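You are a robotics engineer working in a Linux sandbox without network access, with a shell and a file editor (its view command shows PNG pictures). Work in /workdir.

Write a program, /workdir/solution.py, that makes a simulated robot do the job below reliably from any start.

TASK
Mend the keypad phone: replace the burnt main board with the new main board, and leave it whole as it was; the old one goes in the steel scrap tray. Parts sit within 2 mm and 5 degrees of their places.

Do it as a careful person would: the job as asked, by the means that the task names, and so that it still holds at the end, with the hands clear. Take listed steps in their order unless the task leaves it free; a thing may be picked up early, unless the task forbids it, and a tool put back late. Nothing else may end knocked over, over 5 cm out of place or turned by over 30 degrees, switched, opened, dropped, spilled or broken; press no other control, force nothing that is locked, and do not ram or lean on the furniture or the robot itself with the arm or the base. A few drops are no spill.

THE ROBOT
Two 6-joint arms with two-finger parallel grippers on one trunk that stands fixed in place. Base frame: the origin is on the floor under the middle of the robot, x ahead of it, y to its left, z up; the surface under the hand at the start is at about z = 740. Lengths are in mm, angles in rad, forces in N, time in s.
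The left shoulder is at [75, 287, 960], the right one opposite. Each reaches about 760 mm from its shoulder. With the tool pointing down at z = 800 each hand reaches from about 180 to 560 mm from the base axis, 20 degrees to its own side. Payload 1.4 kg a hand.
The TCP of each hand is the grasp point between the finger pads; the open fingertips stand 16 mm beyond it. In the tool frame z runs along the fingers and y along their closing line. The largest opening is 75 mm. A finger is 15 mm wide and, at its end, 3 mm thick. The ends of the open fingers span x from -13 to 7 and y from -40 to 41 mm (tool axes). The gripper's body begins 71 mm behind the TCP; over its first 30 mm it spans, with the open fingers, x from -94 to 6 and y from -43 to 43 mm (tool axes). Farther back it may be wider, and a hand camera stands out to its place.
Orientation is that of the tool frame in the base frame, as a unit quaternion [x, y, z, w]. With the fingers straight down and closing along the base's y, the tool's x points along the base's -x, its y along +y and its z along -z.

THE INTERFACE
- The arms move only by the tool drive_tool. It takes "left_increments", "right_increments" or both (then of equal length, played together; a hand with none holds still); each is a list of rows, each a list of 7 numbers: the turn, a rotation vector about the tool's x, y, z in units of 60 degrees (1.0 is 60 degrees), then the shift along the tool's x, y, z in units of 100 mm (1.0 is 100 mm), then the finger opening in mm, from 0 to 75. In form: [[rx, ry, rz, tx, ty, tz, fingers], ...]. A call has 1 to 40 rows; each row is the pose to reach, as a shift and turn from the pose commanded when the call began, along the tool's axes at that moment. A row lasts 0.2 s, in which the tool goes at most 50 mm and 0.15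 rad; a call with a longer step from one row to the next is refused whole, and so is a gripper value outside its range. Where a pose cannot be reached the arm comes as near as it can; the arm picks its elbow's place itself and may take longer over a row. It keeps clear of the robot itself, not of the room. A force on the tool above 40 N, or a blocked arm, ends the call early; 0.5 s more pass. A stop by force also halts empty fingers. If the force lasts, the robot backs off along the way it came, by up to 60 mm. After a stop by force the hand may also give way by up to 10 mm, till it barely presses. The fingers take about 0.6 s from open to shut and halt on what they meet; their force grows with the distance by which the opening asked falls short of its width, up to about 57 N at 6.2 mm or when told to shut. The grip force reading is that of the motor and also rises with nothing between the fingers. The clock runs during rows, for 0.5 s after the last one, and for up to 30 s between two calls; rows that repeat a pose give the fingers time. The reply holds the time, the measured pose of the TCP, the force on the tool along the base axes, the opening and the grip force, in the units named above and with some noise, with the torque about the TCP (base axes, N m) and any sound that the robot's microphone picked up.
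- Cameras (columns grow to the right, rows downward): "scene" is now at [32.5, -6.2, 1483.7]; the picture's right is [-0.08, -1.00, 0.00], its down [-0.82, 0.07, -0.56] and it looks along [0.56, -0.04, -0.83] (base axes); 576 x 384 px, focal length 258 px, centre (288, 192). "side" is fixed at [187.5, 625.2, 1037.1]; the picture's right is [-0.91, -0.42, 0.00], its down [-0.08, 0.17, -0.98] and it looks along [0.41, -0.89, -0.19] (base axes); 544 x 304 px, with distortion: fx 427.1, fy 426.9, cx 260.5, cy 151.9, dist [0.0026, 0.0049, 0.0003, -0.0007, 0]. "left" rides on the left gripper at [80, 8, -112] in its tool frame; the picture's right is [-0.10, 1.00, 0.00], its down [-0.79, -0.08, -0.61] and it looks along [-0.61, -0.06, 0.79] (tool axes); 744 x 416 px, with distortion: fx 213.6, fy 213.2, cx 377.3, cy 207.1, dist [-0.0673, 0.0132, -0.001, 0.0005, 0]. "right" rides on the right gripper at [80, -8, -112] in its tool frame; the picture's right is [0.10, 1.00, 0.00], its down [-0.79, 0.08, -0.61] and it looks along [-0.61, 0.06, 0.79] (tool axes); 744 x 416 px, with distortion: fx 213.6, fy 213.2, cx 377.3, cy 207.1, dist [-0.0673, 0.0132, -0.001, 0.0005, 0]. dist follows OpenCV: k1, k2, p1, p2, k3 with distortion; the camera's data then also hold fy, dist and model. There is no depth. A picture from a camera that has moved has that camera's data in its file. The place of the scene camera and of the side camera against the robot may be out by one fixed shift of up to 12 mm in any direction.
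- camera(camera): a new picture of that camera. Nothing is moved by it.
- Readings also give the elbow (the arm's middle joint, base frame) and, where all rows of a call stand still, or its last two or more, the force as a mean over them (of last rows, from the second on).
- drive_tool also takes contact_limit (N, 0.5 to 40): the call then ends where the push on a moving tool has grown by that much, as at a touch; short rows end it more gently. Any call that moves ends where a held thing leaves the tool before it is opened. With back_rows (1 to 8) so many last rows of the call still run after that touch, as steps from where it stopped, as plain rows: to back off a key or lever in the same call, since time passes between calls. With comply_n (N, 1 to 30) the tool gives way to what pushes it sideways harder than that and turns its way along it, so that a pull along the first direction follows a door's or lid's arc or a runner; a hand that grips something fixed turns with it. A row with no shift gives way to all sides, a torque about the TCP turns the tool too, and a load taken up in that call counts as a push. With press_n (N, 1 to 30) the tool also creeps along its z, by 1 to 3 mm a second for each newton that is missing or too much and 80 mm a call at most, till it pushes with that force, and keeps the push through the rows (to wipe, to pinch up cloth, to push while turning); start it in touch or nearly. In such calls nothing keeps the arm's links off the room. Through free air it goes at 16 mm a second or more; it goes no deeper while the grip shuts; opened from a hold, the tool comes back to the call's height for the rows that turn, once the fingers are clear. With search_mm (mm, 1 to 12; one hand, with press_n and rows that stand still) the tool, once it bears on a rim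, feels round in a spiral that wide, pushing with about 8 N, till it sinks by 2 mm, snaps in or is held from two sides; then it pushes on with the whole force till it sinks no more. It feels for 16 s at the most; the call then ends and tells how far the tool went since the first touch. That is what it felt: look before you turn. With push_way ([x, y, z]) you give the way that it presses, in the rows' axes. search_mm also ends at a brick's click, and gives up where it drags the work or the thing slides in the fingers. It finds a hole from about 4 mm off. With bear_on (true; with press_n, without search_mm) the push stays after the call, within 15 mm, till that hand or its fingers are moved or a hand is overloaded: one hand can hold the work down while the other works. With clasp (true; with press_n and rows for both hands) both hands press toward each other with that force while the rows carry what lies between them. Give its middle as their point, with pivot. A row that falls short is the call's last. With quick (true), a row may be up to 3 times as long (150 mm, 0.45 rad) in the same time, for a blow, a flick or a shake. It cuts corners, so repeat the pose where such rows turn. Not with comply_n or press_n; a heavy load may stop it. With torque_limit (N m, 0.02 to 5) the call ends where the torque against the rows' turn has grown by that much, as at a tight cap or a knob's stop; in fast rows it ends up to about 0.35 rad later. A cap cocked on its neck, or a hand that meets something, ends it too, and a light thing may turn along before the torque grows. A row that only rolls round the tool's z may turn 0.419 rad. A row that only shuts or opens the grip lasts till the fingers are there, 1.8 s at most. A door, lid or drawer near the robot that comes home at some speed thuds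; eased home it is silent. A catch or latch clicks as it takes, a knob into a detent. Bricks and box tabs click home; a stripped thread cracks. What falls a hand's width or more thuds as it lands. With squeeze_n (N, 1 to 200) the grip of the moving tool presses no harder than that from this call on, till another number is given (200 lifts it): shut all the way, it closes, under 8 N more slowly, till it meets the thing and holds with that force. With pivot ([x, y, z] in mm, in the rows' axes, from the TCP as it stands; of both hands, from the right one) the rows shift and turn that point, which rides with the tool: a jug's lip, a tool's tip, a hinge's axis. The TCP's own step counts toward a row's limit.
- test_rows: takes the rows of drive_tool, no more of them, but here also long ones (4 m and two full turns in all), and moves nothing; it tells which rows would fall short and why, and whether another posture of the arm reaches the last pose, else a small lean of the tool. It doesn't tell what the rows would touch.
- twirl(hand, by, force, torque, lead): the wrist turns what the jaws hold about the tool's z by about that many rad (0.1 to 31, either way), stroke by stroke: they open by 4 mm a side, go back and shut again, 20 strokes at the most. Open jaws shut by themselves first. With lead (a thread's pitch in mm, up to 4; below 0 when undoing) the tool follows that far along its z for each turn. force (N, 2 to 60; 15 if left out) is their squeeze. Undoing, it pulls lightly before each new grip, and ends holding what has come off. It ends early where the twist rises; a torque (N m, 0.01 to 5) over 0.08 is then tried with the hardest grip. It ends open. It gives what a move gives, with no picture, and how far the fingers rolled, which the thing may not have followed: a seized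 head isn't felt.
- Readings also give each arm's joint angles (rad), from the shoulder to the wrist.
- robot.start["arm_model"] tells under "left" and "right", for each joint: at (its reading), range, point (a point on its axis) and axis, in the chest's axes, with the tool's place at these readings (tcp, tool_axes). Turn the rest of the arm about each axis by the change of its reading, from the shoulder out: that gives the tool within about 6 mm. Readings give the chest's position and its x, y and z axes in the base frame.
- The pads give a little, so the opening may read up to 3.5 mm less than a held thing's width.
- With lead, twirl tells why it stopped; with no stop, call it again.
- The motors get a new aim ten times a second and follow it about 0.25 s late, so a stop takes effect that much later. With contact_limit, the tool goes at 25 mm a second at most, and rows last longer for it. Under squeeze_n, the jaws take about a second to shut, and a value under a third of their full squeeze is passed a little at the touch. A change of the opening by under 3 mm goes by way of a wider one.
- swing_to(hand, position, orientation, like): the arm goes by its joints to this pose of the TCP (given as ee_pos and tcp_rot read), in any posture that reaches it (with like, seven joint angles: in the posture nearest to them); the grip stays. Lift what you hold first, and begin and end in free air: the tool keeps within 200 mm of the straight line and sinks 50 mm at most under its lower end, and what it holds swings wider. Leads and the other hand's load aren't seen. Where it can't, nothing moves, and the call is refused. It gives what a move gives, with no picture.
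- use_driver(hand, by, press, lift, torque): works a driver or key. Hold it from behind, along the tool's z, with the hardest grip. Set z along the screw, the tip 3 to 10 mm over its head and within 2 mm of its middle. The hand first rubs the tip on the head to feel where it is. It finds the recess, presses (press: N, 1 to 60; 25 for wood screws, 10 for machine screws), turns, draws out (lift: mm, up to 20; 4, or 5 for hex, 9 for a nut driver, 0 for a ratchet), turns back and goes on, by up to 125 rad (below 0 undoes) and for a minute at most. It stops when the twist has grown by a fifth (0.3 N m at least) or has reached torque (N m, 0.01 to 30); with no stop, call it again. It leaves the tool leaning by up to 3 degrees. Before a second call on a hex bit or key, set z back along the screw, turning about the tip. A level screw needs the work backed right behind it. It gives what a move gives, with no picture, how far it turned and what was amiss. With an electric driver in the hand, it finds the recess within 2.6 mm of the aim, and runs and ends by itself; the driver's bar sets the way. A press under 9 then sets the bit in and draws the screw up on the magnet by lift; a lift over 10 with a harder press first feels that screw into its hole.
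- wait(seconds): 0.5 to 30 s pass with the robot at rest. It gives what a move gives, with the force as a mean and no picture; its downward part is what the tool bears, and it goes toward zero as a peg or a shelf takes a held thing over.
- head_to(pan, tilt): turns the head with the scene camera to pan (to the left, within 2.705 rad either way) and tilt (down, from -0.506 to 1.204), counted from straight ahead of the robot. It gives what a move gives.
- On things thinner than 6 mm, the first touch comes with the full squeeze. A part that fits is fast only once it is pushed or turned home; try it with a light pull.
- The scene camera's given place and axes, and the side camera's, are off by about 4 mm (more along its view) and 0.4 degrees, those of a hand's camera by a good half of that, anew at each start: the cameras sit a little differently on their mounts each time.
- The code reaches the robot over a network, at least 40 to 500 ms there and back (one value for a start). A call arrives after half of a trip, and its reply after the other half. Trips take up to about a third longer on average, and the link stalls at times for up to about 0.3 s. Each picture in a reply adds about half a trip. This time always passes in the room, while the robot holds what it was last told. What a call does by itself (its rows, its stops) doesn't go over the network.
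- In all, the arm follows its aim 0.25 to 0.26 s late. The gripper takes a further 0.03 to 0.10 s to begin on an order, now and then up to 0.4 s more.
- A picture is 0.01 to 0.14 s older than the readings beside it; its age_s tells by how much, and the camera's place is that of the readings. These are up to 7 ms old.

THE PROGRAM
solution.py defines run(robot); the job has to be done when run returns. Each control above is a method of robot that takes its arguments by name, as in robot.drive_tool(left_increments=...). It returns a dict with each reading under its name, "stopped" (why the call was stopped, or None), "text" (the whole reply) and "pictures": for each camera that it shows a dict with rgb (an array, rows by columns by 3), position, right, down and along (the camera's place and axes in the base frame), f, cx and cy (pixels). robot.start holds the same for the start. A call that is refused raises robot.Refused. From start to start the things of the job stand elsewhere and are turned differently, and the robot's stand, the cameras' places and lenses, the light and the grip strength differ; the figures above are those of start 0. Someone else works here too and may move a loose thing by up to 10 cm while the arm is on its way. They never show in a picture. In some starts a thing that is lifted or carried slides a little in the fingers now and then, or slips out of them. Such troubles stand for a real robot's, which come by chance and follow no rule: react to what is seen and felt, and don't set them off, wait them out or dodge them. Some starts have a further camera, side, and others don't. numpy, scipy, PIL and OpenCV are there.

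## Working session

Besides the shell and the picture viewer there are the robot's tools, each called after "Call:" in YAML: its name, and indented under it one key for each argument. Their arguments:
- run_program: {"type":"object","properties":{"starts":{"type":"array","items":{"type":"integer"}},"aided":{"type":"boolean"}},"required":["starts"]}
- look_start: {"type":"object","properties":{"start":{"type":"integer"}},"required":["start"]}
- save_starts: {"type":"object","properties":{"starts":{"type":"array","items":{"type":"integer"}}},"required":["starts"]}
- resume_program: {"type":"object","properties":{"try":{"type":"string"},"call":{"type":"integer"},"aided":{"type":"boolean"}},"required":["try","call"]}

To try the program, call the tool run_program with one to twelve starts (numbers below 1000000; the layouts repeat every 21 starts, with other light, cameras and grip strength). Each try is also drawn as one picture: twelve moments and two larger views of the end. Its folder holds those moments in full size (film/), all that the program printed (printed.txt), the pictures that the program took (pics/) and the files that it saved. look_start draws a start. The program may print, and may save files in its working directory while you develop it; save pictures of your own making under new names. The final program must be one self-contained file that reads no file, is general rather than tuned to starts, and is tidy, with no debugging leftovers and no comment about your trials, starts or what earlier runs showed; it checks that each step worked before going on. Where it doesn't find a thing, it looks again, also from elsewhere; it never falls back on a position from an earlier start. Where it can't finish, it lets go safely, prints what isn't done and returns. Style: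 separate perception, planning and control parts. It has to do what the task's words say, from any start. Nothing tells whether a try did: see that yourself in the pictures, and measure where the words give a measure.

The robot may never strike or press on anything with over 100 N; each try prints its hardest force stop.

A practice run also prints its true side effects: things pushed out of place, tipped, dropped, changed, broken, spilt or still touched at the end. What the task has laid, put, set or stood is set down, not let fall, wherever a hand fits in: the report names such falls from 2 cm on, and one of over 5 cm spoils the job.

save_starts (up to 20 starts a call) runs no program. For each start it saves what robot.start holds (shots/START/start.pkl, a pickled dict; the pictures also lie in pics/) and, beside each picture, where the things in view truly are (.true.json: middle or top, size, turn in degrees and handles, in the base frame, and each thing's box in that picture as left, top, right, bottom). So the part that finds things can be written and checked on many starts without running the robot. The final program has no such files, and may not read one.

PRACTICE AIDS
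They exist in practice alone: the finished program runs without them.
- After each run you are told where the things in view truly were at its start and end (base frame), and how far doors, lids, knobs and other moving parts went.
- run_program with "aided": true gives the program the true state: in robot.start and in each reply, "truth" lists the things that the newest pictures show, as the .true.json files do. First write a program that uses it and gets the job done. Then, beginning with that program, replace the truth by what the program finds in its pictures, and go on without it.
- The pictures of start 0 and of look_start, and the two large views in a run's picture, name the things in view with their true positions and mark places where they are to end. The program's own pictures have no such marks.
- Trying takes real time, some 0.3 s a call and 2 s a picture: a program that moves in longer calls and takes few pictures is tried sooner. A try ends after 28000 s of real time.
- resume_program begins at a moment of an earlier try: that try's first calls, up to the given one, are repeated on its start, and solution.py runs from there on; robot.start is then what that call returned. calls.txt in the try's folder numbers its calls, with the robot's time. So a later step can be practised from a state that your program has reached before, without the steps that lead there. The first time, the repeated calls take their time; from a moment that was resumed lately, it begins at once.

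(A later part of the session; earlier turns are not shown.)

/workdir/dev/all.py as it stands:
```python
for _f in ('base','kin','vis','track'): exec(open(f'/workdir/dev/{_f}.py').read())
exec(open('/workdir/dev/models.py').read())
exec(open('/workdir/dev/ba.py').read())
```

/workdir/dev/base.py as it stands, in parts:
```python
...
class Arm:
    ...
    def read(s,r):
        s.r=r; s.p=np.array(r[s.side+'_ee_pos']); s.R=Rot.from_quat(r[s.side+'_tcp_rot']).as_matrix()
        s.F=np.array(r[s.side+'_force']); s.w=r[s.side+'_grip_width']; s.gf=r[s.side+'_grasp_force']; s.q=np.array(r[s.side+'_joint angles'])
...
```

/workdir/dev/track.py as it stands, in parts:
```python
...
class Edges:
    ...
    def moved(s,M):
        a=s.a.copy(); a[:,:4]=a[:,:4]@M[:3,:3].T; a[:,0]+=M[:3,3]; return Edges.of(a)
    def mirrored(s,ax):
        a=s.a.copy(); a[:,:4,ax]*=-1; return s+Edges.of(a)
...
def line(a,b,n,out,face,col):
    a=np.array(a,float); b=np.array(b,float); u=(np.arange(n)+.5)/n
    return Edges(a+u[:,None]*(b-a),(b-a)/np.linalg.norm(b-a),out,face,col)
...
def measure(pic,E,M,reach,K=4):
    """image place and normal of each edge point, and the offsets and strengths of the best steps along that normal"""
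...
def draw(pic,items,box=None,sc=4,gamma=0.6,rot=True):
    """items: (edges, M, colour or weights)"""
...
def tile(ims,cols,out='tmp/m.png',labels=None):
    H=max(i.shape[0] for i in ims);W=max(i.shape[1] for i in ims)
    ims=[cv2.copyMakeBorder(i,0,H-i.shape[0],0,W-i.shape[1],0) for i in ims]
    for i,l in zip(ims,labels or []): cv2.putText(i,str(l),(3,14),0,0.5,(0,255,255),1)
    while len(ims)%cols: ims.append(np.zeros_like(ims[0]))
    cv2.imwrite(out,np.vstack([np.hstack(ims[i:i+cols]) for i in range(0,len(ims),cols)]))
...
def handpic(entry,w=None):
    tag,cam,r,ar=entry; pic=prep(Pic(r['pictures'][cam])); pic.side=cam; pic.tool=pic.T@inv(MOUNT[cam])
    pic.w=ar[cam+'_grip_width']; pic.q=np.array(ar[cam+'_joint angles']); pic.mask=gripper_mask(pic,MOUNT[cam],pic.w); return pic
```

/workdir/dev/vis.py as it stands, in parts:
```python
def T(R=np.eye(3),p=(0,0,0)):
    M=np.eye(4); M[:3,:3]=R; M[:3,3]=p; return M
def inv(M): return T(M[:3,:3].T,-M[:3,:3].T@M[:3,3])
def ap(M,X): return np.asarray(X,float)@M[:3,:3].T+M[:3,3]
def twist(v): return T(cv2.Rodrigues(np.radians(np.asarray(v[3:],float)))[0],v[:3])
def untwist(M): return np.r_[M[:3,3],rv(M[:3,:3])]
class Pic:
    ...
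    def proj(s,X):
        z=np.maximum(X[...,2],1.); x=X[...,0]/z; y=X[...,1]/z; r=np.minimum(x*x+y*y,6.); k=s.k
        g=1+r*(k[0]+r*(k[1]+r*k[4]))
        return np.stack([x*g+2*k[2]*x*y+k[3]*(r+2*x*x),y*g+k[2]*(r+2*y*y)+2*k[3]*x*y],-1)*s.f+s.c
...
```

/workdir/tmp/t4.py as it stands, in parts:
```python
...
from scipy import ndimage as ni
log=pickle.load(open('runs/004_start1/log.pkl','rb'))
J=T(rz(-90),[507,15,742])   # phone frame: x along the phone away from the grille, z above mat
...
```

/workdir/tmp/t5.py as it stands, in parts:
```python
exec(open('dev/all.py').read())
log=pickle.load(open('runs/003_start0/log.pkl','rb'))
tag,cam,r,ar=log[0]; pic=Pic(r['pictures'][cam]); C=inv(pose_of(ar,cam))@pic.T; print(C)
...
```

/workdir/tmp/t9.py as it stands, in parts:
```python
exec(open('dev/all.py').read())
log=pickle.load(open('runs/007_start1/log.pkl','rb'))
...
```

```bash
cd /workdir; cat > tmp/t10.py <<'EOF'
exec(open('dev/all.py').read())
FP=dict(ax=6,ay=0,az=12,bx=-3,by=0,bz=12,cx=-38,cy=0,cz=-37,dx=5,dy=2.5,dz=14,ex=2,ey=10,ez=-8,fx=5,fy=25,fz=-52)
def fingers(p,w):
    g=type('P',(),p); A=(g.ax,g.ay,g.az);B=(g.bx,g.by,g.bz);C=(g.cx,g.cy,g.cz);D=(g.dx,g.dy,g.dz);E=(g.ex,g.ey,g.ez);F=(g.fx,g.fy,g.fz)
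    e=line(A,B,5,(0,-1,0),None,DARK)+line(B,C,16,(0,-1,0),None,DARK)[:13]+line(D,E,12,(0,1,0),None,DARK)+line(E,F,16,(0,1,0),None,DARK)
    e+=line(A,D,3,(0.6,0,0.8),None,DARK)
    return e.moved(T(p=(0,w/2,0))).mirrored(1)
G=[]
log=pickle.load(open('runs/004_start1/log.pkl','rb')); l5=pickle.load(open('runs/005_start1/log.pkl','rb')); l6=pickle.load(open('runs/006_start1/log.pkl','rb'))
G.append([handpic(e) for e in (log[1],log[3],log[5],log[8],log[12],l6[2])])
G.append([handpic(pickle.load(open('runs/003_start0/log.pkl','rb'))[0])])
for i in range(20):
    st=pickle.load(open(f'shots/{i}/start.pkl','rb'))
    for s in('left','right'): G.append([handpic(('',s,st,st))])
Ms=[]
for g in G:
    for p in g: p.mask=None
    f=fit(g[0],fingers(FP,g[0].w),inv(MOUNT[g[0].side]),[2,2,2,.3,.3,.3]); Ms.append(f.M)
keys=list(FP)
for reach in (3,2,1.5,1,1,.7):
    A=[]
    for g,M in zip(G,Ms):
        for pic in g:
            uv,n,pos,st,wt=measure(pic,fingers(FP,pic.w),M,4)
            sc=st*np.exp(-0.5*(pos/reach)**2); k=sc.argmax(1); i=np.arange(len(k))
            A.append((uv+n*pos[i,k][:,None],n,np.sqrt(st[i,k])*(sc[i,k]>0.1)*(2 if len(g)>1 else 1)))
    p0=np.array([FP[k] for k in keys],float); nk=len(keys)
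    def res(x,sp=False):
        P=dict(zip(keys,p0+x[:nk])); r=[x[:nk]*0.05]; it=iter(A); S=[-np.ones(nk)]; E0=fingers(P,0).X; sg=np.repeat([1,-1],len(E0)//2)[:,None]*[0,.5,0]
        for j,(g,M,v) in enumerate(zip(G,Ms,x[nk:].reshape(-1,6))):
            M=M@twist(v)
            for pic in g:
                t,n,w=next(it); r.append(((pic.proj(ap(M,E0+sg*pic.w))-t)*n).sum(1)*w); S.append(np.full(len(w),j))
            r.append(untwist(inv(MOUNT[g[0].side])@inv(M))*[.2,.2,.15,1.5,1.5,1.5]); S.append(np.full(6,j))
        return np.concatenate(S if sp else r)
    x0=np.zeros(nk+6*len(G)); S=res(x0,True); sp=np.c_[np.ones((len(S),nk),bool),S[:,None]==np.repeat(np.arange(len(G)),6)]
    s=least_squares(res,x0,loss='soft_l1',f_scale=0.2*reach,max_nfev=10,jac_sparsity=sp,tr_options=dict(atol=1e-10,btol=1e-10))
    FP=dict(zip(keys,p0+s.x[:nk])); Ms=[M@twist(v) for M,v in zip(Ms,s.x[nk:].reshape(-1,6))]
print(np.median(abs(s.fun)).round(3),{k:round(float(v),1) for k,v in FP.items()})
D=np.array([untwist(inv(MOUNT[g[0].side])@inv(M)) for g,M in zip(G,Ms)])
print('left',D[2::2].mean(0),D[2::2].std(0),'right',D[3::2].mean(0),D[3::2].std(0)); print(D[:6])
tile([draw(G[a][b],[(fingers(FP,G[a][b].w),Ms[a],(0,255,0))],box=(260,165,490,260),sc=3.5) for a,b in ((0,0),(0,1),(1,0),(7,0))],2)
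EOF
time python3 tmp/t10.py
```

```text
0.071 {'ax': 5.1, 'ay': 0.4, 'az': 15.6, 'bx': -7.1, 'by': 0.1, 'bz': 13.8, 'cx': -48.6, 'cy': 2.0, 'cz': -34.1, 'dx': 6.0, 'dy': 2.9, 'dz': 15.1, 'ex': 6.2, 'ey': 7.6, 'ez': -12.4, 'fx': 6.5, 'fy': 19.4, 'fz': -41.4}
left [ 0.72  0.08  0.08 -0.05 -0.04  0.03] [1.26 1.21 3.09 0.13 0.07 0.12] right [-0.08 -0.07 -0.06  0.05  0.01 -0.01] [1.   1.1  2.88 0.13 0.09 0.11]
[[ 0.27 -1.14  3.57  0.24 -0.02  0.07]
 [ 0.7  -0.55  1.51 -0.04  0.08  0.  ]
 [-0.14  2.95  0.43 -0.12  0.01 -0.13]
 [ 0.66 -0.54  1.51 -0.05  0.09  0.  ]
 [ 0.34 -1.19  3.37  0.19 -0.04  0.08]
 [ 0.75  1.93  2.19 -0.15 -0.07  0.03]]
real	0m32.565s
user	0m31.318s
sys	0m0.984s
```

View /workdir/tmp/m.png

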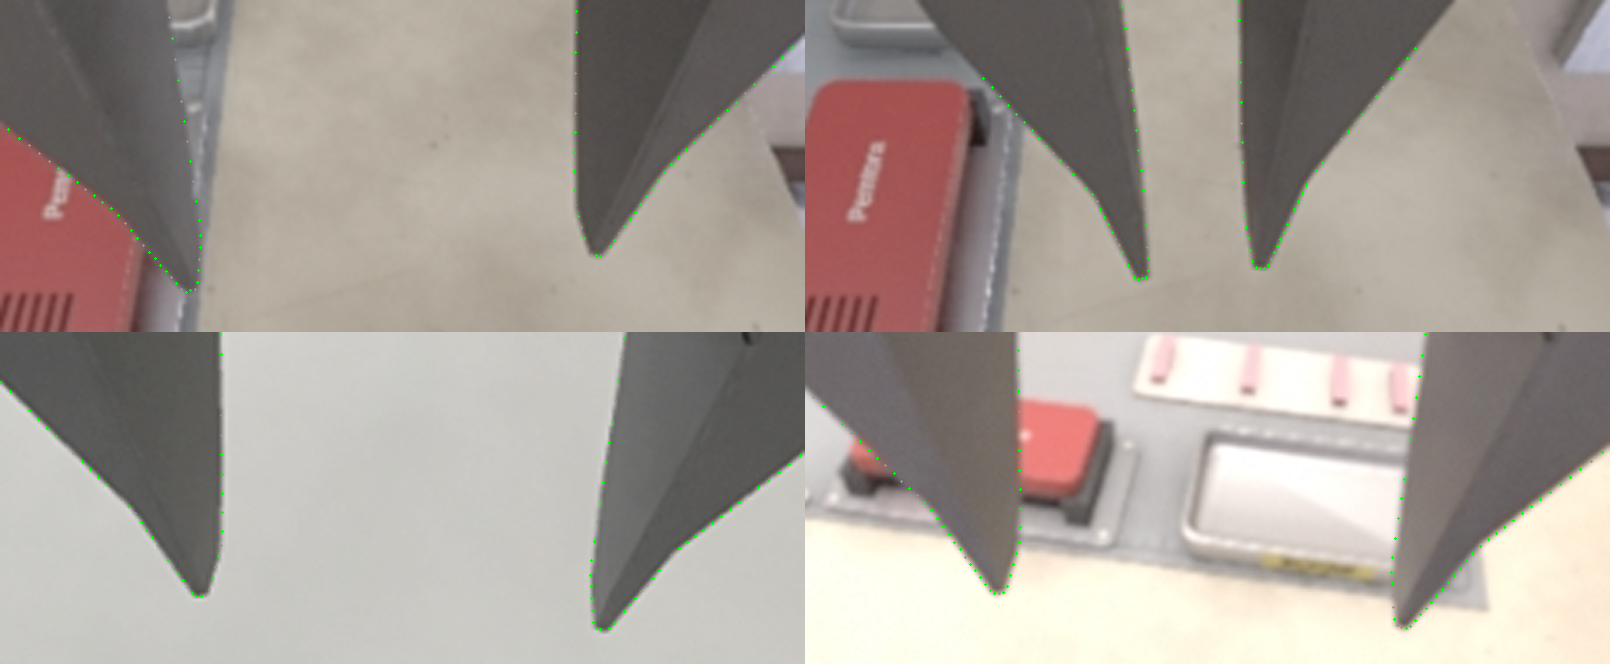

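```bash
cd /workdir; ls; ls dev tmp runs; wc -l dev/*.py
```

```text
dev
pics
runs
shots
solution.py
start0
tmp
dev:
all.py
ba.py
base.py
e1.py
kin.py
models.py
mont.py
track.py
vis.py

runs:
002_start0
003_start0
004_start1
005_start1
006_start1
007_start1
008_start1

tmp:
ba1.pkl
ba2.pkl
m.png
m0.png
m1.png
m2.png
poses4.pkl
t1.py
t10.py
t2.py
t3.py
t4.py
t5.py
t6.py
t7.py
t8.py
t9.py
    3 dev/all.py
   21 dev/ba.py
   37 dev/base.py
   36 dev/e1.py
   33 dev/kin.py
   25 dev/models.py
   18 dev/mont.py
  128 dev/track.py
   52 dev/vis.py
  353 total
```

```bash
cd /workdir; cat dev/base.py dev/kin.py dev/vis.py dev/track.py dev/models.py
```

```text
import numpy as np, cv2, pickle, time
from scipy.spatial.transform import Rotation as Rot
np.set_printoptions(precision=2,suppress=True,linewidth=200)
DOWN = np.array([[-1.,0,0],[0,1,0],[0,0,-1]])
def rz(a): return Rot.from_euler('z',a,degrees=True).as_matrix()
def ry(a): return Rot.from_euler('y',a,degrees=True).as_matrix()
def rx(a): return Rot.from_euler('x',a,degrees=True).as_matrix()
def rv(R): return np.degrees(Rot.from_matrix(R).as_rotvec())
def ori(yaw,lean): return rz(yaw)@DOWN@ry(-lean)
LOG=[]
class Arm:
    def __init__(s, robot, side):
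        s.robot=robot; s.side=side; s.read(robot.start)
        s.cp=s.p.copy(); s.cR=s.R.copy(); s.g=75.
    def read(s,r):
        s.r=r; s.p=np.array(r[s.side+'_ee_pos']); s.R=Rot.from_quat(r[s.side+'_tcp_rot']).as_matrix()
        s.F=np.array(r[s.side+'_force']); s.w=r[s.side+'_grip_width']; s.gf=r[s.side+'_grasp_force']; s.q=np.array(r[s.side+'_joint angles'])
    def rows(s,p,R,g,step=30,ang=0.1,hold=0):
        d=s.cR.T@(np.array(p,float)-s.cp); rv=Rot.from_matrix(s.cR.T@R).as_rotvec()
        n=max(1,int(np.ceil(max(np.linalg.norm(d)/step,np.linalg.norm(rv)/ang))))
        n=min(n,40-hold)
        rows=[[*(rv*k/n/(np.pi/3)),*(d*k/n/100),g] for k in range(1,n+1)]
        return [[float(x) for x in r] for r in rows+[rows[-1]]*hold]
    def go(s,p=None,R=None,g=None,step=30,ang=0.1,hold=0,tag='',free=True,**kw):
        p=s.cp if p is None else np.array(p,float); R=s.cR if R is None else R; g=s.g if g is None else g
        r=s.robot.drive_tool(**{s.side+'_increments':s.rows(p,R,g,step,ang,hold)},**kw)
        s.read(r); s.g=g; s.cp=p.copy(); s.cR=R.copy()
        print(tag,s.side[0],'t',r['clock'],'cmd',np.round(p,1),'err',np.round(s.p-p,1),'rot',np.round(rv(s.R@R.T),1),'F',s.F,'w',s.w,s.gf,'q',s.q,r['stopped'] or '')
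        extra=[l for l in r['text'].split('\n') if not l.startswith(('left','right','clock','chest','head'))]
        if extra: print('   >>',extra)
        if r['stopped'] or (free and np.linalg.norm(s.p-p)>12): s.cp=s.p.copy(); s.cR=s.R.copy()
        return r
def snap(robot,cam,tag,arm=None):
    r=robot.camera(camera=cam)
    LOG.append((tag,cam,r, None if arm is None else arm.r))
    pickle.dump(LOG,open('log.pkl','wb'))
    return r
class Kin:
    """Forward and inverse kinematics from the arm model that the robot reports."""
    def __init__(s, start, side):
        m=start['arm_model'][side]; idx=[0,1,3,4,5,6]
        s.idx=idx
        s.at=np.array(m['at'])[idx]; s.rng=np.array(m['range'])[idx]
        c=np.array([0,0,960.])
        s.pt=np.array(m['point'])[idx]+c; s.ax=np.array(m['axis'])[idx]; s.ax/=np.linalg.norm(s.ax,axis=1)[:,None]
        s.tcp=np.array(m['tcp'])+c; s.R0=Rot.from_matrix(np.array(m['tool_axes']).T).as_matrix()
    def fk(s,q,jac=False):
        R=np.eye(3); t=np.zeros(3); A=[];P=[]
        for i in range(6):
            A.append(R@s.ax[i]); P.append(R@s.pt[i]+t)
            Ri=cv2.Rodrigues(s.ax[i]*(q[i]-s.at[i]))[0]
            t=t+R@(s.pt[i]-Ri@s.pt[i]); R=R@Ri
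        p=R@s.tcp+t
        if not jac: return p,R@s.R0
        A=np.array(A);P=np.array(P)
        return p,R@s.R0,np.vstack([np.cross(A,p-P).T,A.T])
    def ik(s,p,R,q=None):
        q=np.array([0.3,0.8,1.2,1.0,1.57,0.]) if q is None else np.array(q,float)
        W=np.array([1,1,1,200,200,200.])
        for it in range(60):
            pp,RR,J=s.fk(q,True)
            e=np.r_[p-pp,cv2.Rodrigues(R@RR.T)[0].ravel()]*W
            if np.linalg.norm(e)<0.02: return q,True
            J=J*W[:,None]
            d=np.linalg.solve(J.T@J+4*np.eye(6),J.T@e)
            q=q+d*min(1,0.4/np.abs(d).max())
        return q,False
    def margin(s,p,R,q=None):
        q,ok=s.ik(np.array(p,float),R,q)
        return (min((q-s.rng[:,0]).min(),(s.rng[:,1]-q).min()) if ok else -1),q
def T(R=np.eye(3),p=(0,0,0)):
    M=np.eye(4); M[:3,:3]=R; M[:3,3]=p; return M
def inv(M): return T(M[:3,:3].T,-M[:3,:3].T@M[:3,3])
def ap(M,X): return np.asarray(X,float)@M[:3,:3].T+M[:3,3]
def twist(v): return T(cv2.Rodrigues(np.radians(np.asarray(v[3:],float)))[0],v[:3])
def untwist(M): return np.r_[M[:3,3],rv(M[:3,:3])]
class Pic:
    def __init__(s,d):
        s.rgb=d['rgb']; s.img=d['rgb'].astype(np.float32)
        s.T=T(Rot.from_matrix(np.array([d['right'],d['down'],d['along']]).T).as_matrix(),d['position'])
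        s.f=np.array([d['f'],d.get('fy',d['f'])]); s.c=np.array([d['cx'],d['cy']])+PIXOFF; s.k=np.array(d.get('dist',np.zeros(5)),float)
    def proj(s,X):
        z=np.maximum(X[...,2],1.); x=X[...,0]/z; y=X[...,1]/z; r=np.minimum(x*x+y*y,6.); k=s.k
        g=1+r*(k[0]+r*(k[1]+r*k[4]))
        return np.stack([x*g+2*k[2]*x*y+k[3]*(r+2*x*x),y*g+k[2]*(r+2*y*y)+2*k[3]*x*y],-1)*s.f+s.c
    def ray(s,uv):
        K=np.array([[s.f[0],0,s.c[0]],[0,s.f[1],s.c[1]],[0,0,1]])
        n=cv2.undistortPointsIter(np.asarray(uv,float).reshape(-1,1,2),K,s.k,None,None,(3,40,1e-9)).reshape(-1,2)
        return np.c_[n,np.ones(len(n))]
    def sample(s,uv,img=None):
        uv=uv.astype(np.float32)
        return cv2.remap(s.img if img is None else img,uv[...,0],uv[...,1],cv2.INTER_LINEAR,borderMode=cv2.BORDER_REPLICATE)
PIXOFF=-0.5
def rrect(a,b,r,step=2.,c=(0,0)):
    """points and outward normals round a rounded rectangle a x b"""
    P=[];N=[]
    for k in range(4):
        n=np.array([np.cos(k*np.pi/2),np.sin(k*np.pi/2)]); t=np.array([-n[1],n[0]])
        h,w=(a/2,b/2) if k%2==0 else (b/2,a/2)
        m=int(round(2*(w-r)/step)) if not isinstance(step,tuple) else step[k%2]
        for u in (np.arange(m)+.5)/max(m,1)*2-1: P.append(n*h+t*u*(w-r)); N.append(n)
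        m=int(round(r*np.pi/2/step)) if not isinstance(step,tuple) else step[2]
        for u in (np.arange(m)+.5)/max(m,1)*np.pi/2:
            d=n*np.cos(u)+t*np.sin(u); P.append(n*(h-r)+t*(w-r)+d*r); N.append(d)
    return np.array(P)+c,np.array(N)
def ortho(pic,M,z,xr,yr,ppm=6,gamma=1,grid=10):
    """M: object->camera. picture x = object x, picture y = -object y"""
    xs=np.arange(xr[0],xr[1],1/ppm); ys=np.arange(yr[1],yr[0],-1/ppm)
    X=np.stack([*np.meshgrid(xs,ys),np.full((len(ys),len(xs)),z)],-1)
    uv=pic.proj(ap(M,X)).astype(np.float32)
    im=cv2.remap(pic.rgb,uv[...,0],uv[...,1],cv2.INTER_CUBIC)
    im=(255*(im/255.)**gamma).astype(np.uint8)[...,::-1].copy()
    if grid:
        for x in range(int(np.ceil(xr[0]/grid))*grid,int(xr[1]),grid):
            u=int(round((x-xr[0])*ppm)); cv2.putText(im,str(x),(u-8,10),0,0.35,(0,255,255),1)
            for y in range(int(np.ceil(yr[0]/grid))*grid,int(yr[1]),grid):
                v=int(round((yr[1]-y)*ppm)); cv2.circle(im,(u,v),1,(0,255,0),-1)
        for y in range(int(np.ceil(yr[0]/grid))*grid,int(yr[1]),grid):
            cv2.putText(im,str(y),(0,int((yr[1]-y)*ppm)+4),0,0.35,(0,255,255),1)
    return im
def finger_mask(pic,side):
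    return None
LIGHT=(1/3,1/3,1/3); DARK=(-1/3,-1/3,-1/3); ANY=(0,0,0); RED=(1,-.5,-.5); BLUE=(-1,0,1)
class Edges:
    """Points on an object's edges: place, tangent, the way across (inside to outside), a direction that must face the camera, inside colour."""
    def __init__(s,X=None,D=None,O=None,F=None,W=None):
        X=np.zeros((0,3)) if X is None else np.asarray(X,float)
        s.a=np.stack([np.broadcast_to(np.zeros(3) if v is None else np.asarray(v,float),X.shape) for v in (X,D,O,F,W)],1)
    @staticmethod
    def of(a):
        e=Edges(); e.a=a; return e
    def __add__(s,o): return Edges.of(np.concatenate([s.a,o.a]))
    def __getitem__(s,k): return Edges.of(s.a[k])
    def __len__(s): return len(s.a)
    def moved(s,M):
        a=s.a.copy(); a[:,:4]=a[:,:4]@M[:3,:3].T; a[:,0]+=M[:3,3]; return Edges.of(a)
    def mirrored(s,ax):
        a=s.a.copy(); a[:,:4,ax]*=-1; return s+Edges.of(a)
    X=property(lambda s:s.a[:,0]); D=property(lambda s:s.a[:,1]); O=property(lambda s:s.a[:,2]); F=property(lambda s:s.a[:,3]); W=property(lambda s:s.a[:,4])
UP=np.array([0,0,1.])
def line(a,b,n,out,face,col):
    a=np.array(a,float); b=np.array(b,float); u=(np.arange(n)+.5)/n
    return Edges(a+u[:,None]*(b-a),(b-a)/np.linalg.norm(b-a),out,face,col)
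def loop(PN,z,col,kind='flat'):
    P,N=PN; X=np.c_[P,np.full(len(P),z)]; N=np.c_[N,np.zeros(len(P))]; D=np.cross(UP,N)
    F={'flat':UP,'back':-N,'front':N}[kind]
    return Edges(X,D,N,F,col)
def prism(PN,z0,z1,col): return loop(PN,z1,col,'back')+loop(PN,z0,col,'front')
def circle(c,r,n): 
    a=(np.arange(n)+.5)/n*2*np.pi; N=np.c_[np.cos(a),np.sin(a)]; return np.array(c)+r*N,N
def hidden(X,eye,boxes):
    """which points lie behind one of the boxes (pose, lo, hi), all in one frame"""
    out=np.zeros(len(X),bool)
    for M,lo,hi in boxes:
        Mi=inv(M); x=ap(Mi,X); d=ap(Mi,eye)-x; d=np.where(np.abs(d)<1e-9,1e-9,d)
        t0=(np.array(lo)-x)/d; t1=(np.array(hi)-x)/d
        near=np.minimum(t0,t1).max(1); far=np.maximum(t0,t1).min(1)
        out|=(near<far)&(far>0)&(near<1)
    return out
def visible(pic,E,M,boxes=(),margin=3):
    eye=inv(M)[:3,3]; v=eye-E.X; v/=np.linalg.norm(v,axis=1)[:,None]
    Xc=ap(M,E.X); uv=pic.proj(Xc); h,w=pic.rgb.shape[:2]
    ok=((v*E.F).sum(1)>=0)&(Xc[:,2]>20)&(np.hypot(Xc[:,0],Xc[:,1])<2.3*Xc[:,2])&(uv[:,0]>margin)&(uv[:,1]>margin)&(uv[:,0]<w-1-margin)&(uv[:,1]<h-1-margin)
    ok&=~hidden(E.X,eye,boxes)
    if getattr(pic,'mask',None) is not None:
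        k=np.clip(np.rint(uv).astype(int),0,[w-1,h-1]); ok&=pic.mask[k[:,1],k[:,0]]==0
    return ok
def measure(pic,E,M,reach,K=4):
    """image place and normal of each edge point, and the offsets and strengths of the best steps along that normal"""
    uv=pic.proj(ap(M,E.X)); t=pic.proj(ap(M,E.X+0.2*E.D))-uv; ln=np.linalg.norm(t,axis=1); t/=ln[:,None]+1e-9
    n=np.c_[t[:,1],-t[:,0]]; n*=np.where(((pic.proj(ap(M,E.X+0.2*E.O))-uv)*n).sum(1)<0,-1,1)[:,None]
    s=np.arange(-reach-1.5,reach+1.51,0.5)
    base=uv[:,None]+s[None,:,None]*n[:,None]
    prof=sum(pic.sample(base+k*t[:,None],pic.smooth) for k in(-1,0,1))/3
    d=prof[:,:-4]+prof[:,1:-3]-prof[:,3:-1]-prof[:,4:]; d*=0.5
    lum=prof[:,2:-2].mean(2); s=s[2:-2]
    signed=(d*E.W[:,None]).sum(2); free=~E.W.any(1)
    g=np.where(free[:,None],np.sqrt((d*d).mean(2)),signed)
    a,b,c=g[:,:-2],g[:,1:-1],g[:,2:]
    peak=(b>a)&(b>=c)&(b>0)
    pos=s[1:-1]+0.25*(a-c)/np.minimum(a-2*b+c,-1e-6)
    con=b/(lum[:,1:-1]+40); st=np.where(peak,con**2/(con**2+0.06**2),0)
    st=st*np.sqrt(np.maximum(b,0)/(b.max(1,keepdims=True).clip(1e-6)))
    k=np.argsort(-st,1)[:,:K]
    pos=np.where(peak,pos,0)
    return uv,n,np.take_along_axis(pos,k,1),np.take_along_axis(st,k,1),np.minimum(ln/0.2,1.5)
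def jacobian(pic,E,M,uv,n):
    return np.stack([((pic.proj(ap(M@twist(np.eye(6)[k]*0.01),E.X))-uv)*n).sum(1)/0.01 for k in range(6)],1)
class Fit: pass
def fit(pic,model,M0,prior,boxes=(),starts=40,reach=None,M=None):
    """pose of the model in the camera, near M0; prior = standard deviations (mm, degrees) in the model's frame"""
    prior=np.asarray(prior,float); M=M0.copy() if M is None else M; rng=np.random.default_rng(0)
    for stage in range(3):
        E=model[visible(pic,model,M,boxes)]
        f=Fit(); f.M=M; f.score=0; f.n=len(E); f.sd=prior; f.rms=9
        if len(E)<12: return f
        if stage==0 and reach is None:
            uv,n,*_=measure(pic,E,M,1); reach=np.clip(2.5*np.median(np.linalg.norm(jacobian(pic,E,M,uv,n)*prior,axis=1)),3,30)
        r=round(reach) if stage==0 else 3
        uv,n,pos,st,wt=measure(pic,E,M,r,6 if stage==0 else 3); J=jacobian(pic,E,M,uv,n)
        v0=untwist(inv(M0)@M)
        V=np.zeros((1,6))
        if stage==0: V=np.r_[V,rng.normal(size=(starts,6))*prior*0.8-v0]
        for sg in (np.geomspace(max(r/4,1.2),0.6,12) if stage==0 else (0.8,0.6,0.5,0.5)):
            e=pos[None]-(V@J.T)[:,:,None]; p=st*np.exp(-0.5*(e/sg)**2); tot=p.sum(2)
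            w=wt*tot/(tot+0.15); tgt=(p*pos).sum(2)/(tot+1e-9)
            w2=w/(4*sg*sg)
            H=np.einsum('sn,ni,nj->sij',w2,J,J,optimize=True)+np.diag(prior**-2)
            V=np.linalg.solve(H,((w2*tgt)@J-v0/prior**2)[...,None])[...,0]
        sc=(wt*p.max(2)).sum(1)-1.0*(((V+v0)/prior)**2).sum(1)
        k=np.argmax(sc); M=M@twist(V[k])
    f.M=M; f.score=(wt*np.minimum(p[k].max(1)*1.5,1)).sum()/wt.sum(); f.H=H[k]; f.sd=np.sqrt(np.diag(np.linalg.inv(H[k])))
    f.rms=np.sqrt((w[k]*(tgt[k]-J@V[k])**2).sum()/w[k].sum().clip(1e-6)); f.E=E; f.w=w[k]/wt
    return f
def prep(pic):
    pic.smooth=cv2.GaussianBlur(pic.img,(0,0),0.5); return pic
def draw(pic,items,box=None,sc=4,gamma=0.6,rot=True):
    """items: (edges, M, colour or weights)"""
    if box is None:
        uv=np.concatenate([pic.proj(ap(M,E.X)) for E,M,_ in items if len(E)]); h,w=pic.rgb.shape[:2]
        lo=np.maximum(uv.min(0)-10,0).astype(int); hi=np.minimum(uv.max(0)+10,[w,h]).astype(int); box=(*lo,*hi)
    im=(255*(pic.rgb[box[1]:box[3],box[0]:box[2],::-1]/255.)**gamma).astype(np.uint8)
    im=cv2.resize(im,None,fx=sc,fy=sc,interpolation=cv2.INTER_CUBIC)
    for E,M,c in items:
        if not len(E): continue
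        uv=(pic.proj(ap(M,E.X))-box[:2]+0.5)*sc-0.5
        for i,u in enumerate(uv):
            col=c if isinstance(c,tuple) else ((0,255,0) if c[i]>0.5 else (0,0,255))
            cv2.circle(im,(int(round(u[0])),int(round(u[1]))),1,col,-1)
    return im[::-1,::-1].copy() if rot else im
def tile(ims,cols,out='tmp/m.png',labels=None):
    H=max(i.shape[0] for i in ims);W=max(i.shape[1] for i in ims)
    ims=[cv2.copyMakeBorder(i,0,H-i.shape[0],0,W-i.shape[1],0) for i in ims]
    for i,l in zip(ims,labels or []): cv2.putText(i,str(l),(3,14),0,0.5,(0,255,255),1)
    while len(ims)%cols: ims.append(np.zeros_like(ims[0]))
    cv2.imwrite(out,np.vstack([np.hstack(ims[i:i+cols]) for i in range(0,len(ims),cols)]))
def pose_of(r,side): return T(Rot.from_quat(r[side+'_tcp_rot']).as_matrix(),r[side+'_ee_pos'])
def mount(side):
    st=pickle.load(open('/workdir/shots/0/start.pkl','rb')); return inv(pose_of(st,side))@Pic(st['pictures'][side]).T
MOUNT={s:mount(s) for s in('left','right')}
def gripper_mask(pic,C,w):
    m=np.zeros(pic.rgb.shape[:2],np.uint8); Ci=inv(C)
    def fill(P): cv2.fillConvexPoly(m,cv2.convexHull(np.rint(pic.proj(ap(Ci,P))).astype(np.int32)),1)
    for sg in(-1,1):
        fill(np.array([(0,0,11),(-8,0,10),(-50,0,-45),(8,0,-65),(0,3,11),(3,6,-10),(8,20,-50),(8,22,-70),(-50,20,-55)])*[1,sg,1]+[0,sg*w/2,0])
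    fill([(x,y,z) for x in(8,-90) for y in(-46,46) for z in(-62,-100)]+[(-15,0,-175)])
    return cv2.dilate(m,np.ones((7,7),np.uint8))
def handpic(entry,w=None):
    tag,cam,r,ar=entry; pic=prep(Pic(r['pictures'][cam])); pic.side=cam; pic.tool=pic.T@inv(MOUNT[cam])
    pic.w=ar[cam+'_grip_width']; pic.q=np.array(ar[cam+'_joint angles']); pic.mask=gripper_mask(pic,MOUNT[cam],pic.w); return pic
PAR=dict(pl=170,pw=83,pr=6,ph=6,sx=77.6,sy=36,sr=2.9,sz=6.2,wx=70.3,wy=33.5,wz=27,wi=64.5,ex=56,maty=-47.5,cr=9.3,ctop=38.5,cbot=28.2,gx0=-52.3,gx1=-35.1,gp=5,gw=2.2,cl=128,cw=59.7,bly=23,matz=0,gz=39)
def jig(p):
    g=type('P',(),p)
    E=loop(rrect(g.pl,g.pw,g.pr,(16,28,3)),g.ph,ANY)
    S=loop(circle((g.sx,g.sy),g.sr,8),g.sz,ANY)
    q=line((g.wx,0,g.ph),(g.wx,g.wy,g.ph),12,(0,0,-1),(1,0,0),DARK)
    q+=line((g.wx,g.wy,g.ph+1),(g.wx,g.wy,g.wz-1),8,(0,1,0),(0,-1,0),DARK)
    q+=line((g.wx,g.wy,g.ph+1),(g.wx,g.wy,g.wz-1),8,(1,0,0),(-1,0,0),DARK)[:0]
    q+=line((g.ex,g.wy,g.ph),(g.wx,g.wy,g.ph),5,(0,0,-1),(0,1,0),DARK)
    q+=line((g.ex,g.wy,g.wz),(g.wx,g.wy,g.wz),5,(0,1,0),(0,-1,0),DARK)
    q+=line((g.wx,0,g.wz),(g.wx,g.wy,g.wz),10,(1,0,0),(-1,0,0),DARK)
    q+=line((g.wx,0,g.wz),(g.wx,g.wy,g.wz),8,(1,0,0),(1,0,0),ANY)
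    E+=(S+q).mirrored(0).mirrored(1)
    E+=line((-130,g.maty,g.matz),(130,g.maty,g.matz),40,(0,-1,0),UP,DARK)
    return E
def jig_boxes(p):
    g=type('P',(),p); I=np.eye(4); m=0.8
    return [(I,(g.wi,-g.wy+m,g.ph+m),(g.wx-m,g.wy-m,g.wz-m)),(I,(-g.wx+m,-g.wy+m,g.ph+m),(-g.wi,g.wy-m,g.wz-m)),(I,(-g.wi,-g.bly,g.ph+m),(g.wi,g.bly,24)),
            (I,(g.ex,-g.wy+m,g.ph+m),(g.wx-m,g.wy-m,g.wz-m)),(I,(-g.wx+m,-g.wy+m,g.ph+m),(-g.ex,g.wy-m,g.wz-m)),(I,(-63,-30,24),(63,30,28)),(I,(-g.pl/2+2,-g.pw/2+m,0.5),(g.pl/2-2,g.pw/2-m,g.ph-m))]
def cover(p):
    g=type('P',(),p); o=rrect(g.cl,g.cw,g.cr,(16,30,5))
    E=prism(o,g.cbot,g.ctop,RED)
    for k in range(6): E+=loop(rrect(g.gx1-g.gx0,g.gw,g.gw/2-.01,(0,3,1),((g.gx0+g.gx1)/2,(k-2.5)*g.gp)),g.gz,DARK)
    return E
def cover_boxes(M=np.eye(4)): return [(M,(-63,-22,29),(63,22,38)),(M,(-56,-29.3,29),(56,29.3,38))]
```

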